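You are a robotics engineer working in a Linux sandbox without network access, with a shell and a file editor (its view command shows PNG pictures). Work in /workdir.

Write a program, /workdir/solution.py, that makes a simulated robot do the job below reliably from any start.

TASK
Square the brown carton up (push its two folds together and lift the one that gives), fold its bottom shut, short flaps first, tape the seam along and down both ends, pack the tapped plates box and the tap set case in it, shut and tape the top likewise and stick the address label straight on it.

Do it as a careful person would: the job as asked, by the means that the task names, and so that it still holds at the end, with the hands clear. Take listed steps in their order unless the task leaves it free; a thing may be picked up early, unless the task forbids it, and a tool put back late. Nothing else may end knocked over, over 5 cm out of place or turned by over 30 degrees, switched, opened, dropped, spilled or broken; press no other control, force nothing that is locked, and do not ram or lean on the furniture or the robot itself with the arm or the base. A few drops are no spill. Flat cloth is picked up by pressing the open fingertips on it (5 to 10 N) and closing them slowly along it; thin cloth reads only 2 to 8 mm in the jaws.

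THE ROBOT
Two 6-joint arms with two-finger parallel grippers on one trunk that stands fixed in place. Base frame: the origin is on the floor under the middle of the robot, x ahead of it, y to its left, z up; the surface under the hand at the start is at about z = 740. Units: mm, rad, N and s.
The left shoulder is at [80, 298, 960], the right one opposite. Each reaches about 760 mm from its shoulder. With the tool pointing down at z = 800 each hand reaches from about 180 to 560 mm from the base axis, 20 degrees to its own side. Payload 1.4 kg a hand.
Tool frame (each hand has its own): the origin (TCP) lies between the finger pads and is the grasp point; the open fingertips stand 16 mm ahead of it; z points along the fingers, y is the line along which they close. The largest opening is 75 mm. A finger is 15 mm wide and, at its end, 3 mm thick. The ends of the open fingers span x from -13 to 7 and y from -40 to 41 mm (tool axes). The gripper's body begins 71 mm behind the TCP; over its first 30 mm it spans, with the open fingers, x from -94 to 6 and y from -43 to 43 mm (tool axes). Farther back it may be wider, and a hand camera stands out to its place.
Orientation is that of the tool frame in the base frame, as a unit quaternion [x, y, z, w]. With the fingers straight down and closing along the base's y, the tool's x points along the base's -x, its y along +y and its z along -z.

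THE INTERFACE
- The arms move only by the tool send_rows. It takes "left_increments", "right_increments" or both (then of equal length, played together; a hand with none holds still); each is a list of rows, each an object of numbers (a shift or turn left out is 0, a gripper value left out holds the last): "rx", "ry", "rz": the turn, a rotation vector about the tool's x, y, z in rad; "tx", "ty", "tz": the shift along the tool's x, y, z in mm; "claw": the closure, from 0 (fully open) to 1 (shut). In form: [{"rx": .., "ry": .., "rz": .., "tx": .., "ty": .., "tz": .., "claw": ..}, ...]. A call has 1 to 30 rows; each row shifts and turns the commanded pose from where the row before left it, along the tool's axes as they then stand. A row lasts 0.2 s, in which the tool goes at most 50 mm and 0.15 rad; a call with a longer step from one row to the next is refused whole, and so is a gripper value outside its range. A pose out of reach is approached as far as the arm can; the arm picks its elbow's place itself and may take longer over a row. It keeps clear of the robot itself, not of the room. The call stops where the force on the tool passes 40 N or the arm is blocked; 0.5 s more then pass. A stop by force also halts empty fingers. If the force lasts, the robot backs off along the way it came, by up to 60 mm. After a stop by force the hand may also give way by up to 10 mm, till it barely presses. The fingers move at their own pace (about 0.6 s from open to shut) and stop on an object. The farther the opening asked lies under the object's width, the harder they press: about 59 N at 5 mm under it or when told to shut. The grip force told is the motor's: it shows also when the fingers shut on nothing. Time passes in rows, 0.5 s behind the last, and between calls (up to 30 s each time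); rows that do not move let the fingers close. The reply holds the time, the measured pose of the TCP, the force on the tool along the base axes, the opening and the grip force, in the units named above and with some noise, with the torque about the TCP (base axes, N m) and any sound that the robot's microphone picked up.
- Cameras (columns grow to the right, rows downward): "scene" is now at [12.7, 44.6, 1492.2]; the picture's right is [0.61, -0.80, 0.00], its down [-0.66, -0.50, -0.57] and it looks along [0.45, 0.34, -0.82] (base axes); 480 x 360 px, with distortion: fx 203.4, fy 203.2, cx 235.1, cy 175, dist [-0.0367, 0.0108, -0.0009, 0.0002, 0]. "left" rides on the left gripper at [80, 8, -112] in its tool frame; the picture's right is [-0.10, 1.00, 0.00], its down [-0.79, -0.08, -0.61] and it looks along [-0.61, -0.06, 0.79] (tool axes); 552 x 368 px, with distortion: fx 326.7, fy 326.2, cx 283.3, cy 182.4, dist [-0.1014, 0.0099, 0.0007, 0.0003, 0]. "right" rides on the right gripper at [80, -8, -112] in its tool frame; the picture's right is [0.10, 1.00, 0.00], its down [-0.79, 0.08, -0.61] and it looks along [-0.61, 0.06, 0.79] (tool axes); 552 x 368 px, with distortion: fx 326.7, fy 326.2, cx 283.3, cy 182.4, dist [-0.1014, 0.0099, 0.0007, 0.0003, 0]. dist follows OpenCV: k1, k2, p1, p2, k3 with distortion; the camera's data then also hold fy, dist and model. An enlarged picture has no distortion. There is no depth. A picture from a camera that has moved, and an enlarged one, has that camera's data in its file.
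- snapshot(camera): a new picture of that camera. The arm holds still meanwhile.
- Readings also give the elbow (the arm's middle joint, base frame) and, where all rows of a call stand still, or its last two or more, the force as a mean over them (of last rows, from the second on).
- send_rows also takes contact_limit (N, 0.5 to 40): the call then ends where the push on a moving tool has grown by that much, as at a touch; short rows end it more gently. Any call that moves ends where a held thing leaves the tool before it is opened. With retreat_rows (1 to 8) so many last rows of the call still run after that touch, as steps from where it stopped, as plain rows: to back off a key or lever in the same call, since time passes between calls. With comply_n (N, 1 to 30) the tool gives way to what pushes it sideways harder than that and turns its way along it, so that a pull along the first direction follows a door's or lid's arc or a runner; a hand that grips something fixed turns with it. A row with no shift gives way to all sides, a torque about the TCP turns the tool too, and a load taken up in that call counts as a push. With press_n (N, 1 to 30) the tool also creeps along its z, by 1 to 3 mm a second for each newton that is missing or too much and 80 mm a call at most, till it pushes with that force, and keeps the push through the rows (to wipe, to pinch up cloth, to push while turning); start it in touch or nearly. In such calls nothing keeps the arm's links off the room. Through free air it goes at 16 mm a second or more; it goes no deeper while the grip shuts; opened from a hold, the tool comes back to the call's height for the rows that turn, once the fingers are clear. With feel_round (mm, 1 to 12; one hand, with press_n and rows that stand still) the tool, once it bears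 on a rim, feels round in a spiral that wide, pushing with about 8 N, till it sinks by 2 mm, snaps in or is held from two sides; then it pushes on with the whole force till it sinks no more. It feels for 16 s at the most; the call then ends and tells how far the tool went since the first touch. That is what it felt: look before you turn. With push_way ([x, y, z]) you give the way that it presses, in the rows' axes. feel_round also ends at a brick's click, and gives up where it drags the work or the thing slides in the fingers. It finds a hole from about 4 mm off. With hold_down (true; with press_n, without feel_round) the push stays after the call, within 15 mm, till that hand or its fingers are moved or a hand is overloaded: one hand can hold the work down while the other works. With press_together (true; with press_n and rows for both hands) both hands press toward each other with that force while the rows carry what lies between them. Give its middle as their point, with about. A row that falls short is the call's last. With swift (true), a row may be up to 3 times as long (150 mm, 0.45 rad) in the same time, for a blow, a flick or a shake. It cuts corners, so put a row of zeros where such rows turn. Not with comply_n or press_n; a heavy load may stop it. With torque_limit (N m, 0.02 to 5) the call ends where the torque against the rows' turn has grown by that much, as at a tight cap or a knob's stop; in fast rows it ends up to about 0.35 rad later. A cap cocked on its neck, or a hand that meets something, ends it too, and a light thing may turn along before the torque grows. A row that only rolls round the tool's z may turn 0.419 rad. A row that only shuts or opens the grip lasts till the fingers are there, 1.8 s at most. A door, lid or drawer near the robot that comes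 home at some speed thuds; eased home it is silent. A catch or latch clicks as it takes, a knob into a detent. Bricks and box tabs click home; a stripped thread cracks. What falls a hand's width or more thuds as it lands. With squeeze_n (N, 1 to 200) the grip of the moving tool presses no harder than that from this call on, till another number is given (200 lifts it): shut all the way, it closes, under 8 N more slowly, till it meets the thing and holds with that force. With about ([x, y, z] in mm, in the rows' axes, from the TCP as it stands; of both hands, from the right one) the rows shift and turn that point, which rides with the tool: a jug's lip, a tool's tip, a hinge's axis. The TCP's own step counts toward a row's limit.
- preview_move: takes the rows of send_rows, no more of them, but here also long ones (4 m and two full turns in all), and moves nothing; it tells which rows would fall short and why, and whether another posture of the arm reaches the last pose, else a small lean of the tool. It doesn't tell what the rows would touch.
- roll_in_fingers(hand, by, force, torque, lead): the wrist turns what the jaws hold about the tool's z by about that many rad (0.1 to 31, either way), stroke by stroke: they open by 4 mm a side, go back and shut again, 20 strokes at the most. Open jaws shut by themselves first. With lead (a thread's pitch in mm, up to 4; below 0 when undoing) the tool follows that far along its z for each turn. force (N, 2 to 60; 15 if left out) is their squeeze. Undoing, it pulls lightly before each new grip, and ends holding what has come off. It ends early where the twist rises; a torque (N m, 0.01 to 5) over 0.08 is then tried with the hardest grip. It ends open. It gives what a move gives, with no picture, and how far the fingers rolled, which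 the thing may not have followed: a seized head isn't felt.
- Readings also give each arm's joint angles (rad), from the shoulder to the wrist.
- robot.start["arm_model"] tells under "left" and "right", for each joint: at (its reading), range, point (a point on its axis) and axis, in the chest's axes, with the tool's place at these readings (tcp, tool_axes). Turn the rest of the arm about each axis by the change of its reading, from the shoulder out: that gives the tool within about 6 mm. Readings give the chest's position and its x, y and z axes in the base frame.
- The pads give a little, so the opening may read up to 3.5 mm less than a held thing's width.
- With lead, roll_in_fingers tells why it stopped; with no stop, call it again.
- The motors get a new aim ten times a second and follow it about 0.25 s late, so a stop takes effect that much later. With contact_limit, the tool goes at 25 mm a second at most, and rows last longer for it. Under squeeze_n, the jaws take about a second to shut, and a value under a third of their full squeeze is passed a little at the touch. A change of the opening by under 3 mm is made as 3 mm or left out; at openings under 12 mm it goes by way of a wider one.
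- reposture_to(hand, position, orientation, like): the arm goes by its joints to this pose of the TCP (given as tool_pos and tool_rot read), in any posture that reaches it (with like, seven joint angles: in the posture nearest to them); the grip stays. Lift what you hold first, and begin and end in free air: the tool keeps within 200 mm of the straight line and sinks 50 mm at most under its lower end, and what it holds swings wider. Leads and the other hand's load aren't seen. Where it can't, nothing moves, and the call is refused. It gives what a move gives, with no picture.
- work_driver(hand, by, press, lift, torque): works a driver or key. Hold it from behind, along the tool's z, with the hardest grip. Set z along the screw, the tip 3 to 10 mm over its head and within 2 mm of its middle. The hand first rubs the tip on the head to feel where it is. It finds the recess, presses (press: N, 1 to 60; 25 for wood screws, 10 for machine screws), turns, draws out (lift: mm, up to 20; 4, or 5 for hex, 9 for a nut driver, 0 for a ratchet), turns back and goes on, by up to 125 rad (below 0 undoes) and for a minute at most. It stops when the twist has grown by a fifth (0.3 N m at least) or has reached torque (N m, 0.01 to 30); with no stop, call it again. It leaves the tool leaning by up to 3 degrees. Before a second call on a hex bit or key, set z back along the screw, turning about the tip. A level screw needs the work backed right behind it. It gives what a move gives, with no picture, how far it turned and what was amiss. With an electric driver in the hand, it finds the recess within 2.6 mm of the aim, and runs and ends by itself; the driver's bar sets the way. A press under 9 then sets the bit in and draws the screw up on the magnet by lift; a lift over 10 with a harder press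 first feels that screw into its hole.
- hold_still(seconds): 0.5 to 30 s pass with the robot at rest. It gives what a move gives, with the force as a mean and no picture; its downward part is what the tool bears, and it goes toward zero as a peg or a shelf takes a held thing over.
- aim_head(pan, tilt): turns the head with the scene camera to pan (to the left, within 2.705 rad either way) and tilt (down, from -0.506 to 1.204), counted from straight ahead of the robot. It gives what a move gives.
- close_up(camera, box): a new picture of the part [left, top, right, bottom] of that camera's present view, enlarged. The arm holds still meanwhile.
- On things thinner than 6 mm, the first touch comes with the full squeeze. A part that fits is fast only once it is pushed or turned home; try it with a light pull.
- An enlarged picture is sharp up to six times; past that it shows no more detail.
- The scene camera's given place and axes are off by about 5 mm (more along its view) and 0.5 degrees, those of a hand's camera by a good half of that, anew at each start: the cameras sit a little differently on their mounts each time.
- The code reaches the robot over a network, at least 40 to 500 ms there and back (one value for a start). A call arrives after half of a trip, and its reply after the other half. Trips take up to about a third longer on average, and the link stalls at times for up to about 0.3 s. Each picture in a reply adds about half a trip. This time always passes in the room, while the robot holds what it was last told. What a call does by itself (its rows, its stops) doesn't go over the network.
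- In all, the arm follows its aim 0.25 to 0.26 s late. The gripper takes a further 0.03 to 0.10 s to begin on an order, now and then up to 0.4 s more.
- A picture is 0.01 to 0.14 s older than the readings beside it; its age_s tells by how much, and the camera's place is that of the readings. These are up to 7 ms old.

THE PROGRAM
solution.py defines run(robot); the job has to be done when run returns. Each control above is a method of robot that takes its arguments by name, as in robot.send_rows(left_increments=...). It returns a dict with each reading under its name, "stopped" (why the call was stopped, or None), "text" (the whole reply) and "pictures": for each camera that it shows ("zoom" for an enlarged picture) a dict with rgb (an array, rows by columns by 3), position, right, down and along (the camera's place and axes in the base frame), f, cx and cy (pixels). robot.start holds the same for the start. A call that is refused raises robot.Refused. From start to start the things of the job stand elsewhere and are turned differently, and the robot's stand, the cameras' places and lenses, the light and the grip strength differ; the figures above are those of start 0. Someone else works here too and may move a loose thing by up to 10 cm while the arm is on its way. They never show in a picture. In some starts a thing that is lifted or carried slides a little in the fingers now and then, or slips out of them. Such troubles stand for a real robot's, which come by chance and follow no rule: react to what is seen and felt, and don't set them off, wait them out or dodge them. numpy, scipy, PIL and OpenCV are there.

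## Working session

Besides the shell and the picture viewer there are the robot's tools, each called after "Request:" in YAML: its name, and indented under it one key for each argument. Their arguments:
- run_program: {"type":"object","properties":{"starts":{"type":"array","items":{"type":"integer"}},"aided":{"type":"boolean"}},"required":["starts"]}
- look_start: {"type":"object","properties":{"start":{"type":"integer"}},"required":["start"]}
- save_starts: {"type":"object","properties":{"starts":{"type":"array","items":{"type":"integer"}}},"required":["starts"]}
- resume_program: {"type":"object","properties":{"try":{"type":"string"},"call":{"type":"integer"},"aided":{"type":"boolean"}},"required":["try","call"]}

Start 0 reads:
time_s: 0.0
left_tool_pos: [280.6, 277.7, 1000.3]
left_tool_rot: [0.002, 1.0, -0.001, 0.0]
left_wrist_force: [-0.4, 0.2, -0.7]
left_ft_torque: [0.0, 0.02, -0.03]
left_opening: 74.9
left_grip_force: 0.1
left_joint angles: [0.084, -0.023, 0.0, 1.768, 1.396, 1.569, 0.08]
left_elbow: [74.1, 298.8, 1223.8]
right_tool_pos: [272.7, -20.0, 955.4]
right_tool_rot: [-0.001, 1.0, 0.001, 0.001]
right_wrist_force: [-0.1, 0.1, 0.1]
right_ft_torque: [0.0, -0.01, -0.01]
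right_opening: 74.9
right_grip_force: 0.0
right_joint angles: [0.829, 0.419, 0.0, 1.414, 1.307, 1.571, 0.827]
right_elbow: [145.7, -206.1, 1200.9]
chest position: [0.1, 0.1, 959.9]
chest axes: [[1.0, -0.0004, 0.0], [0.0004, 1.0, 0.0], [0.0, 0.0, 1.0]]
head pan, tilt: [0.651, 0.967]
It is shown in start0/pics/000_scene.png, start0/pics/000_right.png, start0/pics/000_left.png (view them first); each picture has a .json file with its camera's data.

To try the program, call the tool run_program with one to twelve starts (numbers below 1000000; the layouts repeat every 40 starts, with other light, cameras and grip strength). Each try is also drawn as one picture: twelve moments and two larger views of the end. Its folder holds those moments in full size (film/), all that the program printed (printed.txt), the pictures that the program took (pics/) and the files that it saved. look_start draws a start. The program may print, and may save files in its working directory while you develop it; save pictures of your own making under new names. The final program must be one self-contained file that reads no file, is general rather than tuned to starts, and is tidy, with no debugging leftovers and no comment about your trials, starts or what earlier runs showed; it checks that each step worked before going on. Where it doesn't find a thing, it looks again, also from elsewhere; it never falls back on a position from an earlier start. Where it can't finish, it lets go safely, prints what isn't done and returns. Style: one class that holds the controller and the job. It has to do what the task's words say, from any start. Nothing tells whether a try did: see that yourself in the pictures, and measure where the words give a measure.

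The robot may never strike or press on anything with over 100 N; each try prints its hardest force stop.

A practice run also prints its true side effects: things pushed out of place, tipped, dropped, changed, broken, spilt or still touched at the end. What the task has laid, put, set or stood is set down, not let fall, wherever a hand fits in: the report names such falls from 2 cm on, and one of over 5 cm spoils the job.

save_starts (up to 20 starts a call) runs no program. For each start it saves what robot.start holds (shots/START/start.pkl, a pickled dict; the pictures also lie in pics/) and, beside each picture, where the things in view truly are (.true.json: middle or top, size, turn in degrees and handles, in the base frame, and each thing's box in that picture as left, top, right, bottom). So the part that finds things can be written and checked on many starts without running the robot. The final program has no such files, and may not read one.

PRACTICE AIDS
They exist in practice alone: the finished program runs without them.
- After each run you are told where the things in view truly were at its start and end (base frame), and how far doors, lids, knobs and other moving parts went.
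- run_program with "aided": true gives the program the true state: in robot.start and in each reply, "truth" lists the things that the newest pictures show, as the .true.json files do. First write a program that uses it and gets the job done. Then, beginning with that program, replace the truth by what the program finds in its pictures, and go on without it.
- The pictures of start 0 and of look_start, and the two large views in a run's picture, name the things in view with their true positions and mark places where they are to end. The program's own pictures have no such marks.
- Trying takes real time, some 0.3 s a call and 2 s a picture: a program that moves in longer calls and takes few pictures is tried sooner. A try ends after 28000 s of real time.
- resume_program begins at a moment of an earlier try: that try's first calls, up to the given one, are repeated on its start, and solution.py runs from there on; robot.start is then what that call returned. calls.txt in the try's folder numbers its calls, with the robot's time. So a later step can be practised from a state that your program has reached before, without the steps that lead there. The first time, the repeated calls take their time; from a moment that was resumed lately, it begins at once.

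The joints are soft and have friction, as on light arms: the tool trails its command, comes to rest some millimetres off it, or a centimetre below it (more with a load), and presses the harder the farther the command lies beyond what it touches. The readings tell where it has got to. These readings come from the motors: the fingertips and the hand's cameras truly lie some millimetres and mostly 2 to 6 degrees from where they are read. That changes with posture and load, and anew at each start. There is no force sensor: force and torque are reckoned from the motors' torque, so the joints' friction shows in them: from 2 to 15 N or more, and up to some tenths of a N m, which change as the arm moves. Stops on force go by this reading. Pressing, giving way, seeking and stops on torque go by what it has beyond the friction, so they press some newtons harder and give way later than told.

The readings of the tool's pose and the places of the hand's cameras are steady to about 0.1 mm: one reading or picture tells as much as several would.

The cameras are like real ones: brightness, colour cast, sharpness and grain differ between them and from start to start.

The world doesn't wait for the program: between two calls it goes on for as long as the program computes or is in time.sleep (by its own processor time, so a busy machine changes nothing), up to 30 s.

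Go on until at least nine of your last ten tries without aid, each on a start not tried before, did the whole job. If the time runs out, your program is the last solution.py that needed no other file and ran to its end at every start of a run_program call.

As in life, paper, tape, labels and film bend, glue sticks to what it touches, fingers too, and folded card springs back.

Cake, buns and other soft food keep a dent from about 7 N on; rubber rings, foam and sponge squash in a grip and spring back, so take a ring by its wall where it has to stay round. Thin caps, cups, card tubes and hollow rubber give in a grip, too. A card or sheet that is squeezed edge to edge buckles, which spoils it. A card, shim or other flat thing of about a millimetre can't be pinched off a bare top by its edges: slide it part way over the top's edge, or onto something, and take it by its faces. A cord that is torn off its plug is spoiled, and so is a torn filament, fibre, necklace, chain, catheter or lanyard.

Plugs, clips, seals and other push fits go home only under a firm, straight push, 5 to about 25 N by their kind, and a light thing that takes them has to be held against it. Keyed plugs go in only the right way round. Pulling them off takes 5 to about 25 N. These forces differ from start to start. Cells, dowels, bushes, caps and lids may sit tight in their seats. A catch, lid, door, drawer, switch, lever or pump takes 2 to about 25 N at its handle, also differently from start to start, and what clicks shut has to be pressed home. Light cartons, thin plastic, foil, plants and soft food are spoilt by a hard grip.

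```bash
cd /workdir && ls -laR . | head -50 && cat start0/pics/*.json && nproc && free -g && python3 -V
```

```text
.:
total 16
drwxr-xr-x  4 agent agent 4096 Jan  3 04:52 .
drwxr-xr-x 22 root  root  4096 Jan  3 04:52 ..
drwxr-xr-x  2 agent agent 4096 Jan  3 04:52 pics
drwxr-xr-x  3 agent agent 4096 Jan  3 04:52 start0

./pics:
total 8
drwxr-xr-x 2 agent agent 4096 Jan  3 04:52 .
drwxr-xr-x 4 agent agent 4096 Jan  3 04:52 ..

./start0:
total 12
drwxr-xr-x 3 agent agent 4096 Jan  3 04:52 .
drwxr-xr-x 4 agent agent 4096 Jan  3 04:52 ..
drwxr-xr-x 2 agent agent 4096 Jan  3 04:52 pics

./start0/pics:
total 896
drwxr-xr-x 2 agent agent   4096 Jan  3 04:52 .
drwxr-xr-x 3 agent agent   4096 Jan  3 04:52 ..
-rw-r--r-- 1 agent agent    273 Jan  1  1970 000_left.json
-rw-r--r-- 1 agent agent 318962 Jan  1  1970 000_left.png
-rw-r--r-- 1 agent agent    272 Jan  1  1970 000_right.json
-rw-r--r-- 1 agent agent 278540 Jan  1  1970 000_right.png
-rw-r--r-- 1 agent agent    272 Jan  1  1970 000_scene.json
-rw-r--r-- 1 agent agent 294795 Jan  1  1970 000_scene.png
{"position": [200.7, 285.3, 1110.6], "right": [0.1, 0.9949, -0.0014], "down": [0.7868, -0.0783, 0.6123], "along": [0.6091, -0.0624, -0.7907], "f": 326.7, "cx": 283.3, "cy": 182.4, "fy": 326.2, "dist": [-0.1014, 0.0099, 0.0007, 0.0003, 0], "model": "radial", "age_s": 0.047}{"position": [192.4, -27.6, 1066.3], "right": [-0.0999, 0.995, 0.0013], "down": [0.7849, 0.078, 0.6147], "along": [0.6115, 0.0624, -0.7887], "f": 326.7, "cx": 283.3, "cy": 182.4, "fy": 326.2, "dist": [-0.1014, 0.0099, 0.0007, 0.0003, 0], "model": "radial", "age_s": 0.043}{"position": [12.7, 44.6, 1492.2], "right": [0.6052, -0.7961, 0.0], "down": [-0.6554, -0.4982, -0.5677], "along": [0.452, 0.3436, -0.8232], "f": 203.4, "cx": 235.1, "cy": 175.0, "fy": 203.2,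 "dist": [-0.0367, 0.0108, -0.0009, 0.0002, 0], "model": "radial", "age_s": 0.052}2
               total        used        free      shared  buff/cache   available
Mem:               3           0           3           0           0           3
Swap:              0           0           0
Python 3.13.15
```

View /workdir/start0/pics/000_scene.png

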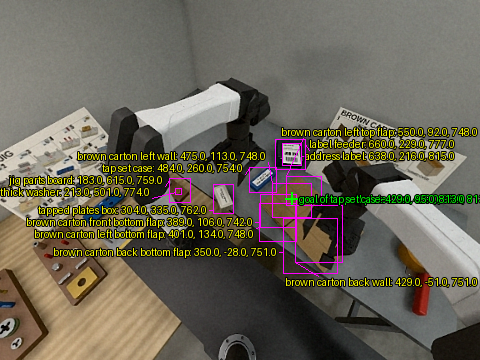

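View /workdir/start0/pics/000_right.png

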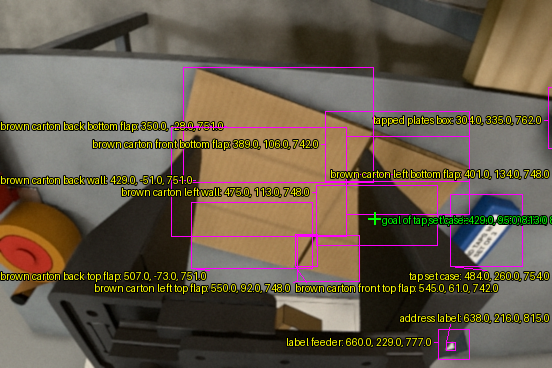

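View /workdir/start0/pics/000_left.png

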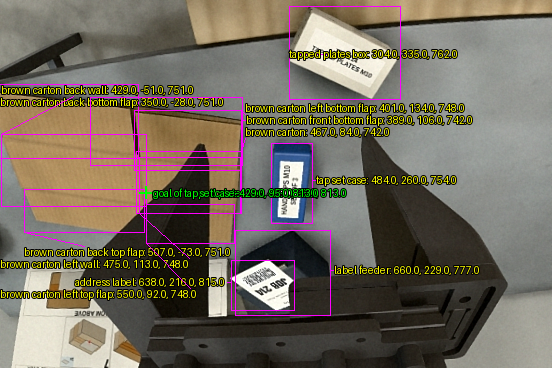

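Request:
save_starts:
  starts: [0,1,2,3,4,5,6,7,8,9,10,11,12,13,14,15,16,17,18,19]

```text
shots/0: start.pkl, pics/000_scene.true.json, pics/000_right.true.json, pics/000_left.true.json
shots/1: start.pkl, pics/000_scene.true.json, pics/000_right.true.json, pics/000_left.true.json
shots/2: start.pkl, pics/000_scene.true.json, pics/000_right.true.json, pics/000_left.true.json
shots/3: start.pkl, pics/000_scene.true.json, pics/000_right.true.json, pics/000_left.true.json
shots/4: start.pkl, pics/000_scene.true.json, pics/000_right.true.json, pics/000_left.true.json
shots/5: start.pkl, pics/000_scene.true.json, pics/000_right.true.json, pics/000_left.true.json
shots/6: start.pkl, pics/000_scene.true.json, pics/000_right.true.json, pics/000_left.true.json
shots/7: start.pkl, pics/000_scene.true.json, pics/000_right.true.json, pics/000_left.true.json
shots/8: start.pkl, pics/000_scene.true.json, pics/000_right.true.json, pics/000_left.true.json
shots/9: start.pkl, pics/000_scene.true.json, pics/000_right.true.json, pics/000_left.true.json
shots/10: start.pkl, pics/000_scene.true.json, pics/000_right.true.json, pics/000_left.true.json
shots/11: start.pkl, pics/000_scene.true.json, pics/000_right.true.json, pics/000_left.true.json
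shots/12: start.pkl, pics/000_scene.true.json, pics/000_right.true.json, pics/000_left.true.json
shots/13: start.pkl, pics/000_scene.true.json, pics/000_right.true.json, pics/000_left.true.json
shots/14: start.pkl, pics/000_scene.true.json, pics/000_right.true.json, pics/000_left.true.json
shots/15: start.pkl, pics/000_scene.true.json, pics/000_right.true.json, pics/000_left.true.json
shots/16: start.pkl, pics/000_scene.true.json, pics/000_right.true.json, pics/000_left.true.json
shots/17: start.pkl, pics/000_scene.true.json, pics/000_right.true.json, pics/000_left.true.json
shots/18: start.pkl, pics/000_scene.true.json, pics/000_right.true.json, pics/000_left.true.json
shots/19: start.pkl, pics/000_scene.true.json, pics/000_right.true.json, pics/000_left.true.json
```

Request:
look_start:
  start: 0

```text
time_s: 0.0
left_tool_pos: [280.6, 277.7, 1000.3]
left_tool_rot: [0.002, 1.0, -0.001, 0.0]
left_wrist_force: [-0.4, 0.2, -0.7]
left_ft_torque: [0.0, 0.02, -0.03]
left_opening: 74.9
left_grip_force: 0.1
left_joint angles: [0.084, -0.023, 0.0, 1.768, 1.396, 1.569, 0.08]
left_elbow: [74.1, 298.8, 1223.8]
right_tool_pos: [272.7, -20.0, 955.4]
right_tool_rot: [-0.001, 1.0, 0.001, 0.001]
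right_wrist_force: [-0.1, 0.1, 0.1]
right_ft_torque: [0.0, -0.01, -0.01]
right_opening: 74.9
right_grip_force: 0.0
right_joint angles: [0.829, 0.419, 0.0, 1.414, 1.307, 1.571, 0.827]
right_elbow: [145.7, -206.1, 1200.9]
chest position: [0.1, 0.1, 959.9]
chest axes: [[1.0, -0.0004, 0.0], [0.0004, 1.0, 0.0], [0.0, 0.0, 1.0]]
head pan, tilt: [0.651, 0.967]
pictures: runs/002_start0/pics/000_scene.png, runs/002_start0/pics/000_right.png, runs/002_start0/pics/000_left.png
```

```bash
cd /workdir && ls -R shots/0; for f in shots/0/pics/*.true.json; do echo $f; cat $f; echo; done; python3 -c "
import pickle
d=pickle.load(open('shots/0/start.pkl','rb'))
for k,v in d.items():
    if k=='pictures':
        for c,p in v.items(): print(c,{a:(b if a!='rgb' else b.shape) for a,b in p.items()})
    else: print(k,repr(v))
"; pip list 2>/dev/null
```

```text
shots/0:
pics
start.pkl

shots/0/pics:
000_left.json
000_left.png
000_left.true.json
000_right.json
000_right.png
000_right.true.json
000_scene.json
000_scene.png
000_scene.true.json
shots/0/pics/000_left.true.json
{"time_s": 0.0, "things": [{"name": "brown carton", "centre": [467.0, 84.0, 742.0], "size": [200.0, 91.0, 4.0], "yaw": -106.0, "tilt": 0, "foot_top_z": [740.0, 743.0], "box": [136, 151, 241, 213]}, {"name": "tapped plates box", "centre": [304.0, 335.0, 762.0], "size": [100.0, 52.0, 45.0], "yaw": 59.0, "tilt": 0, "foot_top_z": [740.0, 785.0], "box": [289, 6, 400, 99]}, {"name": "brown carton inside", "top": [429.0, 95.0, 813.0], "size": [188.0, 128.0], "yaw": -106.0}, {"name": "tap set case", "centre": [484.0, 260.0, 754.0], "size": [125.0, 50.0, 28.0], "yaw": 171.0, "tilt": 0, "foot_top_z": [740.0, 768.0], "box": [271, 143, 312, 223]}, {"name": "address label", "centre": [638.0, 216.0, 815.0], "size": [76.0, 114.0, 0.0],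 "yaw": -59.0, "tilt": 0, "foot_top_z": [814.0, 816.0], "box": [231, 260, 294, 310]}, {"name": "brown carton back bottom flap", "centre": [350.0, -28.0, 751.0], "handles": [[315.0, -52.0, 751.0]], "moves": "turns", "axis": [-0.27, -0.96, 0.0], "pivot": [385.0, -38.0, 751.0], "now": 0.0, "shut_open": [90.0, 0.0], "box": [-11, 84, 138, 158]}, {"name": "brown carton back wall", "centre": [429.0, -51.0, 751.0], "moves": "turns", "axis": [-0.96, 0.27, 0.0], "pivot": [401.0, -147.0, 749.0], "now": 178.0, "shut_open": [90.0, 0.0], "box": [1, 134, 146, 206]}, {"name": "brown carton front bottom flap", "centre": [389.0, 106.0, 742.0], "handles": [[371.0, 145.0, 742.0]], "moves": "turns", "axis": [0.27, 0.96, 0.0], "pivot": [423.0, 96.0, 742.0], "now": 0.0, "shut_open": [90.0, 0.0], "box": [90, 97, 242, 165]}, {"name": "brown carton left bottom flap", "centre": [401.0, 134.0, 748.0], "handles": [[368.0, 120.0, 749.0]], "moves": "turns", "axis": [-0.27, -0.96, 0.03], "pivot": [435.0, 124.0, 748.0], "now": 0.0, "shut_open": [90.0, 0.0], "box": [134, 110, 241, 170]}, {"name": "brown carton back top flap", "centre": [507.0, -73.0, 751.0], "handles": [[533.0, -81.0, 751.0]], "moves": "turns", "axis": [0.27, 0.96, 0.0], "pivot": [472.0, -63.0, 751.0], "now": 0.0, "shut_open": [90.0, 0.0], "box": [24, 189, 144, 232]}, {"name": "brown carton left wall", "centre": [475.0, 113.0, 748.0], "moves": "turns", "axis": [-0.96, 0.27, 0.0], "pivot": [456.0, 45.0, 749.0], "now": 2.0, "shut_open": [90.0, 0.0], "box": [139, 157, 240, 213]}, {"name": "thick washer", "centre": [213.0, 501.0, 774.0], "size": [24.0, 24.0, 4.0], "yaw": 0.0, "tilt": 0, "foot_top_z": [772.0, 776.0]}, {"name": "brown carton front top flap", "centre": [545.0, 61.0, 742.0], "handles": [[571.0, 54.0, 742.0]], "moves": "turns", "axis":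 [-0.27, -0.96, 0.0], "pivot": [511.0, 71.0, 742.0], "now": 0.0, "shut_open": [90.0, 0.0]}, {"name": "brown carton left top flap", "centre": [550.0, 92.0, 748.0], "handles": [[576.0, 84.0, 748.0]], "moves": "turns", "axis": [0.27, 0.96, -0.03], "pivot": [515.0, 101.0, 748.0], "now": 0.0, "shut_open": [90.0, 0.0], "box": [146, 204, 234, 243]}, {"name": "jig parts board", "centre": [183.0, 615.0, 759.0], "size": [120.0, 290.0, 38.0], "yaw": 0.0, "tilt": 0, "foot_top_z": [740.0, 778.0]}, {"name": "label feeder", "centre": [660.0, 229.0, 777.0], "size": [120.0, 118.0, 75.0], "yaw": -59.0, "tilt": 0, "foot_top_z": [740.0, 815.0], "box": [235, 230, 330, 315]}]}
shots/0/pics/000_right.true.json
{"time_s": 0.0, "things": [{"name": "brown carton", "centre": [467.0, 84.0, 742.0], "size": [200.0, 91.0, 4.0], "yaw": -106.0, "tilt": 0, "foot_top_z": [740.0, 743.0]}, {"name": "tapped plates box", "centre": [304.0, 335.0, 762.0], "size": [100.0, 52.0, 45.0], "yaw": 59.0, "tilt": 0, "foot_top_z": [740.0, 785.0], "box": [548, 87, 578, 148]}, {"name": "brown carton inside", "top": [429.0, 95.0, 813.0], "size": [188.0, 128.0], "yaw": -106.0}, {"name": "tap set case", "centre": [484.0, 260.0, 754.0], "size": [125.0, 50.0, 28.0], "yaw": 171.0, "tilt": 0, "foot_top_z": [740.0, 768.0], "box": [450, 194, 522, 266]}, {"name": "address label", "centre": [638.0, 216.0, 815.0], "size": [76.0, 114.0, 0.0], "yaw": -59.0, "tilt": 0, "foot_top_z": [814.0, 816.0], "box": [446, 342, 455, 350]}, {"name": "brown carton back bottom flap", "centre": [350.0, -28.0, 751.0], "handles": [[315.0, -52.0, 751.0]], "moves": "turns", "axis": [-0.27, -0.96, 0.0], "pivot": [385.0, -38.0, 751.0], "now": 0.0, "shut_open": [90.0, 0.0], "box": [183, 67, 373, 182]}, {"name": "brown carton back wall", "centre": [429.0, -51.0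, 751.0], "moves": "turns", "axis": [-0.96, 0.27, 0.0], "pivot": [401.0, -147.0, 749.0], "now": 178.0, "shut_open": [90.0, 0.0], "box": [171, 127, 346, 236]}, {"name": "brown carton front bottom flap", "centre": [389.0, 106.0, 742.0], "handles": [[371.0, 145.0, 742.0]], "moves": "turns", "axis": [0.27, 0.96, 0.0], "pivot": [423.0, 96.0, 742.0], "now": 0.0, "shut_open": [90.0, 0.0], "box": [325, 111, 469, 181]}, {"name": "brown carton left bottom flap", "centre": [401.0, 134.0, 748.0], "handles": [[368.0, 120.0, 749.0]], "moves": "turns", "axis": [-0.27, -0.96, 0.03], "pivot": [435.0, 124.0, 748.0], "now": 0.0, "shut_open": [90.0, 0.0], "box": [346, 136, 469, 214]}, {"name": "brown carton back top flap", "centre": [507.0, -73.0, 751.0], "handles": [[533.0, -81.0, 751.0]], "moves": "turns", "axis": [0.27, 0.96, 0.0], "pivot": [472.0, -63.0, 751.0], "now": 0.0, "shut_open": [90.0, 0.0], "box": [191, 202, 312, 268]}, {"name": "brown carton left wall", "centre": [475.0, 113.0, 748.0], "moves": "turns", "axis": [-0.96, 0.27, 0.0], "pivot": [456.0, 45.0, 749.0], "now": 2.0, "shut_open": [90.0, 0.0], "box": [316, 185, 437, 245]}, {"name": "thick washer", "centre": [213.0, 501.0, 774.0], "size": [24.0, 24.0, 4.0], "yaw": 0.0, "tilt": 0, "foot_top_z": [772.0, 776.0]}, {"name": "brown carton front top flap", "centre": [545.0, 61.0, 742.0], "handles": [[571.0, 54.0, 742.0]], "moves": "turns", "axis": [-0.27, -0.96, 0.0], "pivot": [511.0, 71.0, 742.0], "now": 0.0, "shut_open": [90.0, 0.0], "box": [295, 234, 317, 266]}, {"name": "brown carton left top flap", "centre": [550.0, 92.0, 748.0], "handles": [[576.0, 84.0, 748.0]], "moves": "turns", "axis": [0.27, 0.96, -0.03], "pivot": [515.0, 101.0, 748.0], "now": 0.0, "shut_open": [90.0, 0.0], "box": [297, 235, 359, 281]}, {"name": "jig parts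 board", "centre": [183.0, 615.0, 759.0], "size": [120.0, 290.0, 38.0], "yaw": 0.0, "tilt": 0, "foot_top_z": [740.0, 778.0]}, {"name": "label feeder", "centre": [660.0, 229.0, 777.0], "size": [120.0, 118.0, 75.0], "yaw": -59.0, "tilt": 0, "foot_top_z": [740.0, 815.0], "box": [438, 329, 469, 359]}]}
shots/0/pics/000_scene.true.json
{"time_s": 0.0, "things": [{"name": "brown carton", "centre": [467.0, 84.0, 742.0], "size": [200.0, 91.0, 4.0], "yaw": -106.0, "tilt": 0, "foot_top_z": [740.0, 743.0]}, {"name": "tapped plates box", "centre": [304.0, 335.0, 762.0], "size": [100.0, 52.0, 45.0], "yaw": 59.0, "tilt": 0, "foot_top_z": [740.0, 785.0], "box": [213, 184, 233, 213]}, {"name": "brown carton inside", "top": [429.0, 95.0, 813.0], "size": [188.0, 128.0], "yaw": -106.0}, {"name": "tap set case", "centre": [484.0, 260.0, 754.0], "size": [125.0, 50.0, 28.0], "yaw": 171.0, "tilt": 0, "foot_top_z": [740.0, 768.0], "box": [249, 167, 276, 192]}, {"name": "address label", "centre": [638.0, 216.0, 815.0], "size": [76.0, 114.0, 0.0], "yaw": -59.0, "tilt": 0, "foot_top_z": [814.0, 816.0], "box": [282, 143, 301, 165]}, {"name": "brown carton back bottom flap", "centre": [350.0, -28.0, 751.0], "handles": [[315.0, -52.0, 751.0]], "moves": "turns", "axis": [-0.27, -0.96, 0.0], "pivot": [385.0, -38.0, 751.0], "now": 0.0, "shut_open": [90.0, 0.0], "box": [283, 218, 337, 273]}, {"name": "brown carton back wall", "centre": [429.0, -51.0, 751.0], "moves": "turns", "axis": [-0.96, 0.27, 0.0], "pivot": [401.0, -147.0, 749.0], "now": 178.0, "shut_open": [90.0, 0.0], "box": [295, 205, 342, 262]}, {"name": "brown carton front bottom flap", "centre": [389.0, 106.0, 742.0], "handles": [[371.0, 145.0, 742.0]], "moves": "turns", "axis": [0.27, 0.96, 0.0], "pivot": [423.0, 96.0, 742.0], "now": 0.0, "shut_open":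 [90.0, 0.0], "box": [259, 203, 296, 241]}, {"name": "brown carton left bottom flap", "centre": [401.0, 134.0, 748.0], "handles": [[368.0, 120.0, 749.0]], "moves": "turns", "axis": [-0.27, -0.96, 0.03], "pivot": [435.0, 124.0, 748.0], "now": 0.0, "shut_open": [90.0, 0.0], "box": [260, 194, 296, 227]}, {"name": "brown carton back top flap", "centre": [507.0, -73.0, 751.0], "handles": [[533.0, -81.0, 751.0]], "moves": "turns", "axis": [0.27, 0.96, 0.0], "pivot": [472.0, -63.0, 751.0], "now": 0.0, "shut_open": [90.0, 0.0]}, {"name": "brown carton left wall", "centre": [475.0, 113.0, 748.0], "moves": "turns", "axis": [-0.96, 0.27, 0.0], "pivot": [456.0, 45.0, 749.0], "now": 2.0, "shut_open": [90.0, 0.0], "box": [272, 183, 311, 217]}, {"name": "thick washer", "centre": [213.0, 501.0, 774.0], "size": [24.0, 24.0, 4.0], "yaw": 0.0, "tilt": 0, "foot_top_z": [772.0, 776.0], "box": [175, 188, 181, 194]}, {"name": "brown carton front top flap", "centre": [545.0, 61.0, 742.0], "handles": [[571.0, 54.0, 742.0]], "moves": "turns", "axis": [-0.27, -0.96, 0.0], "pivot": [511.0, 71.0, 742.0], "now": 0.0, "shut_open": [90.0, 0.0]}, {"name": "brown carton left top flap", "centre": [550.0, 92.0, 748.0], "handles": [[576.0, 84.0, 748.0]], "moves": "turns", "axis": [0.27, 0.96, -0.03], "pivot": [515.0, 101.0, 748.0], "now": 0.0, "shut_open": [90.0, 0.0], "box": [286, 176, 321, 205]}, {"name": "jig parts board", "centre": [183.0, 615.0, 759.0], "size": [120.0, 290.0, 38.0], "yaw": 0.0, "tilt": 0, "foot_top_z": [740.0, 778.0], "box": [169, 178, 190, 202]}, {"name": "label feeder", "centre": [660.0, 229.0, 777.0], "size": [120.0, 118.0, 75.0], "yaw": -59.0, "tilt": 0, "foot_top_z": [740.0, 815.0], "box": [275, 139, 305, 169]}]}
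stopped None
text 'time_s: 0.0\nleft_tool_pos: [280.6, 277.7, 1000.3]\nleft_tool_rot: [0.002, 1.0, -0.001, 0.0]\nleft_wrist_force: [-0.4, 0.2, -0.7]\nleft_ft_torque: [0.0, 0.02, -0.03]\nleft_opening: 74.9\nleft_grip_force: 0.1\nleft_joint angles: [0.084, -0.023, 0.0, 1.768, 1.396, 1.569, 0.08]\nleft_elbow: [74.1, 298.8, 1223.8]\nright_tool_pos: [272.7, -20.0, 955.4]\nright_tool_rot: [-0.001, 1.0, 0.001, 0.001]\nright_wrist_force: [-0.1, 0.1, 0.1]\nright_ft_torque: [0.0, -0.01, -0.01]\nright_opening: 74.9\nright_grip_force: 0.0\nright_joint angles: [0.829, 0.419, 0.0, 1.414, 1.307, 1.571, 0.827]\nright_elbow: [145.7, -206.1, 1200.9]\nchest position: [0.1, 0.1, 959.9]\nchest axes: [[1.0, -0.0004, 0.0], [0.0004, 1.0, 0.0], [0.0, 0.0, 1.0]]\nhead pan, tilt: [0.651, 0.967]'
time_s 0.0
left_tool_pos [280.6, 277.7, 1000.3]
left_tool_rot [0.002, 1.0, -0.001, 0.0]
left_wrist_force [-0.4, 0.2, -0.7]
left_ft_torque [0.0, 0.02, -0.03]
left_opening 74.9
left_grip_force 0.1
left_joint angles [0.084, -0.023, 0.0, 1.768, 1.396, 1.569, 0.08]
left_elbow [74.1, 298.8, 1223.8]
right_tool_pos [272.7, -20.0, 955.4]
right_tool_rot [-0.001, 1.0, 0.001, 0.001]
right_wrist_force [-0.1, 0.1, 0.1]
right_ft_torque [0.0, -0.01, -0.01]
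right_opening 74.9
right_grip_force 0.0
right_joint angles [0.829, 0.419, 0.0, 1.414, 1.307, 1.571, 0.827]
right_elbow [145.7, -206.1, 1200.9]
chest position [0.1, 0.1, 959.9]
chest axes [[1.0, -0.0004, 0.0], [0.0004, 1.0, 0.0], [0.0, 0.0, 1.0]]
head pan, tilt [0.651, 0.967]
scene {'position': array([  12.7,   44.6, 1492.2]), 'right': array([ 0.6052, -0.7961,  0.    ]), 'down': array([-0.6554, -0.4982, -0.5677]), 'along': array([ 0.452 ,  0.3436, -0.8232]), 'f': 203.4, 'cx': 235.1, 'cy': 175.0, 'fy': 203.2, 'dist': array([-0.0367,  0.0108, -0.0009,  0.0002,  0.    ]), 'model': 'radial', 'age_s': 0.052, 'rgb': (360, 480, 3)}
right {'position': array([ 192.4,  -27.6, 1066.3]), 'right': array([-0.0999,  0.995 ,  0.0013]), 'down': array([0.7849, 0.078 , 0.6147]), 'along': array([ 0.6115,  0.0624, -0.7887]), 'f': 326.7, 'cx': 283.3, 'cy': 182.4, 'fy': 326.2, 'dist': array([-0.1014,  0.0099,  0.0007,  0.0003,  0.    ]), 'model': 'radial', 'age_s': 0.043, 'rgb': (368, 552, 3)}
left {'position': array([ 200.7,  285.3, 1110.6]), 'right': array([ 0.1   ,  0.9949, -0.0014]), 'down': array([ 0.7868, -0.0783,  0.6123]), 'along': array([ 0.6091, -0.0624, -0.7907]), 'f': 326.7, 'cx': 283.3, 'cy': 182.4, 'fy': 326.2, 'dist': array([-0.1014,  0.0099,  0.0007,  0.0003,  0.    ]), 'model': 'radial', 'age_s': 0.047, 'rgb': (368, 552, 3)}
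arm_model {'left': {'at': [0.0829, -0.02269, 0.0, 1.76802, 1.39696, 1.5694, 0.08046], 'range': [[-2.58309, 3.01942], [-1.53589, 2.05949], [0.0, 0.0], [0.03491, 3.05433], [-1.53589, 1.53589], [0.03491, 3.10669], [-2.05949, 2.05949]], 'point': [[60.0, 300.0, -40.9], [79.9, 298.3, 0.0], [79.9, 298.3, 0.0], [74.0, 298.8, 263.9], [324.8, 278.0, 280.5], [364.1, 274.7, 206.4], [324.7, 278.0, 171.2]], 'axis': [[0.0, 0.0, -1.0], [0.0828, 0.9966, 0.0], [0.0, 0.0, 0.0], [0.0828, 0.9966, 0.0], [0.0828, 0.9966, 0.0], [0.9966, -0.0828, -0.0007], [0.0008, 0.0013, 1.0]], 'slides': [False, False, False, False, False, False, False], 'tcp': [280.6, 277.9, 40.2], 'tool_axes': [[-1.0, 0.0025, 0.0008], [0.0025, 1.0, -0.0013], [-0.0008, -0.0013, -1.0]]}, 'right': {'at': [0.82903, 0.41801, 0.0, 1.41407, 1.30673, 1.57115, 0.82676], 'range': [[-2.58309, 3.01942], [-1.53589, 2.05949], [0.0, 0.0], [0.03491, 3.05433], [-1.53589, 1.53589], [0.03491, 3.10669], [-2.05949, 2.05949]], 'point': [[60.0, -300.0, -40.9], [73.5, -285.2, 0.0], [73.5, -285.2, 0.0], [145.9, -206.2, 241.3], [316.3, -20.3, 235.9], [343.1, 9.0, 162.0], [316.5, -20.1, 126.6]], 'axis': [[0.0, 0.0, 1.0], [-0.7372, 0.6756, 0.0], [0.0, 0.0, 0.0], [-0.7372, 0.6756, 0.0], [-0.7372, 0.6756, 0.0], [-0.6756, -0.7372, -0.0028], [0.0022, 0.0017, -1.0]], 'slides': [False, False, False, False, False, False, False], 'tcp': [272.8, -20.0, -4.5], 'tool_axes': [[-1.0, -0.0023, -0.0022], [-0.0023, 1.0, 0.0017], [0.0022, 0.0017, -1.0]]}}
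```

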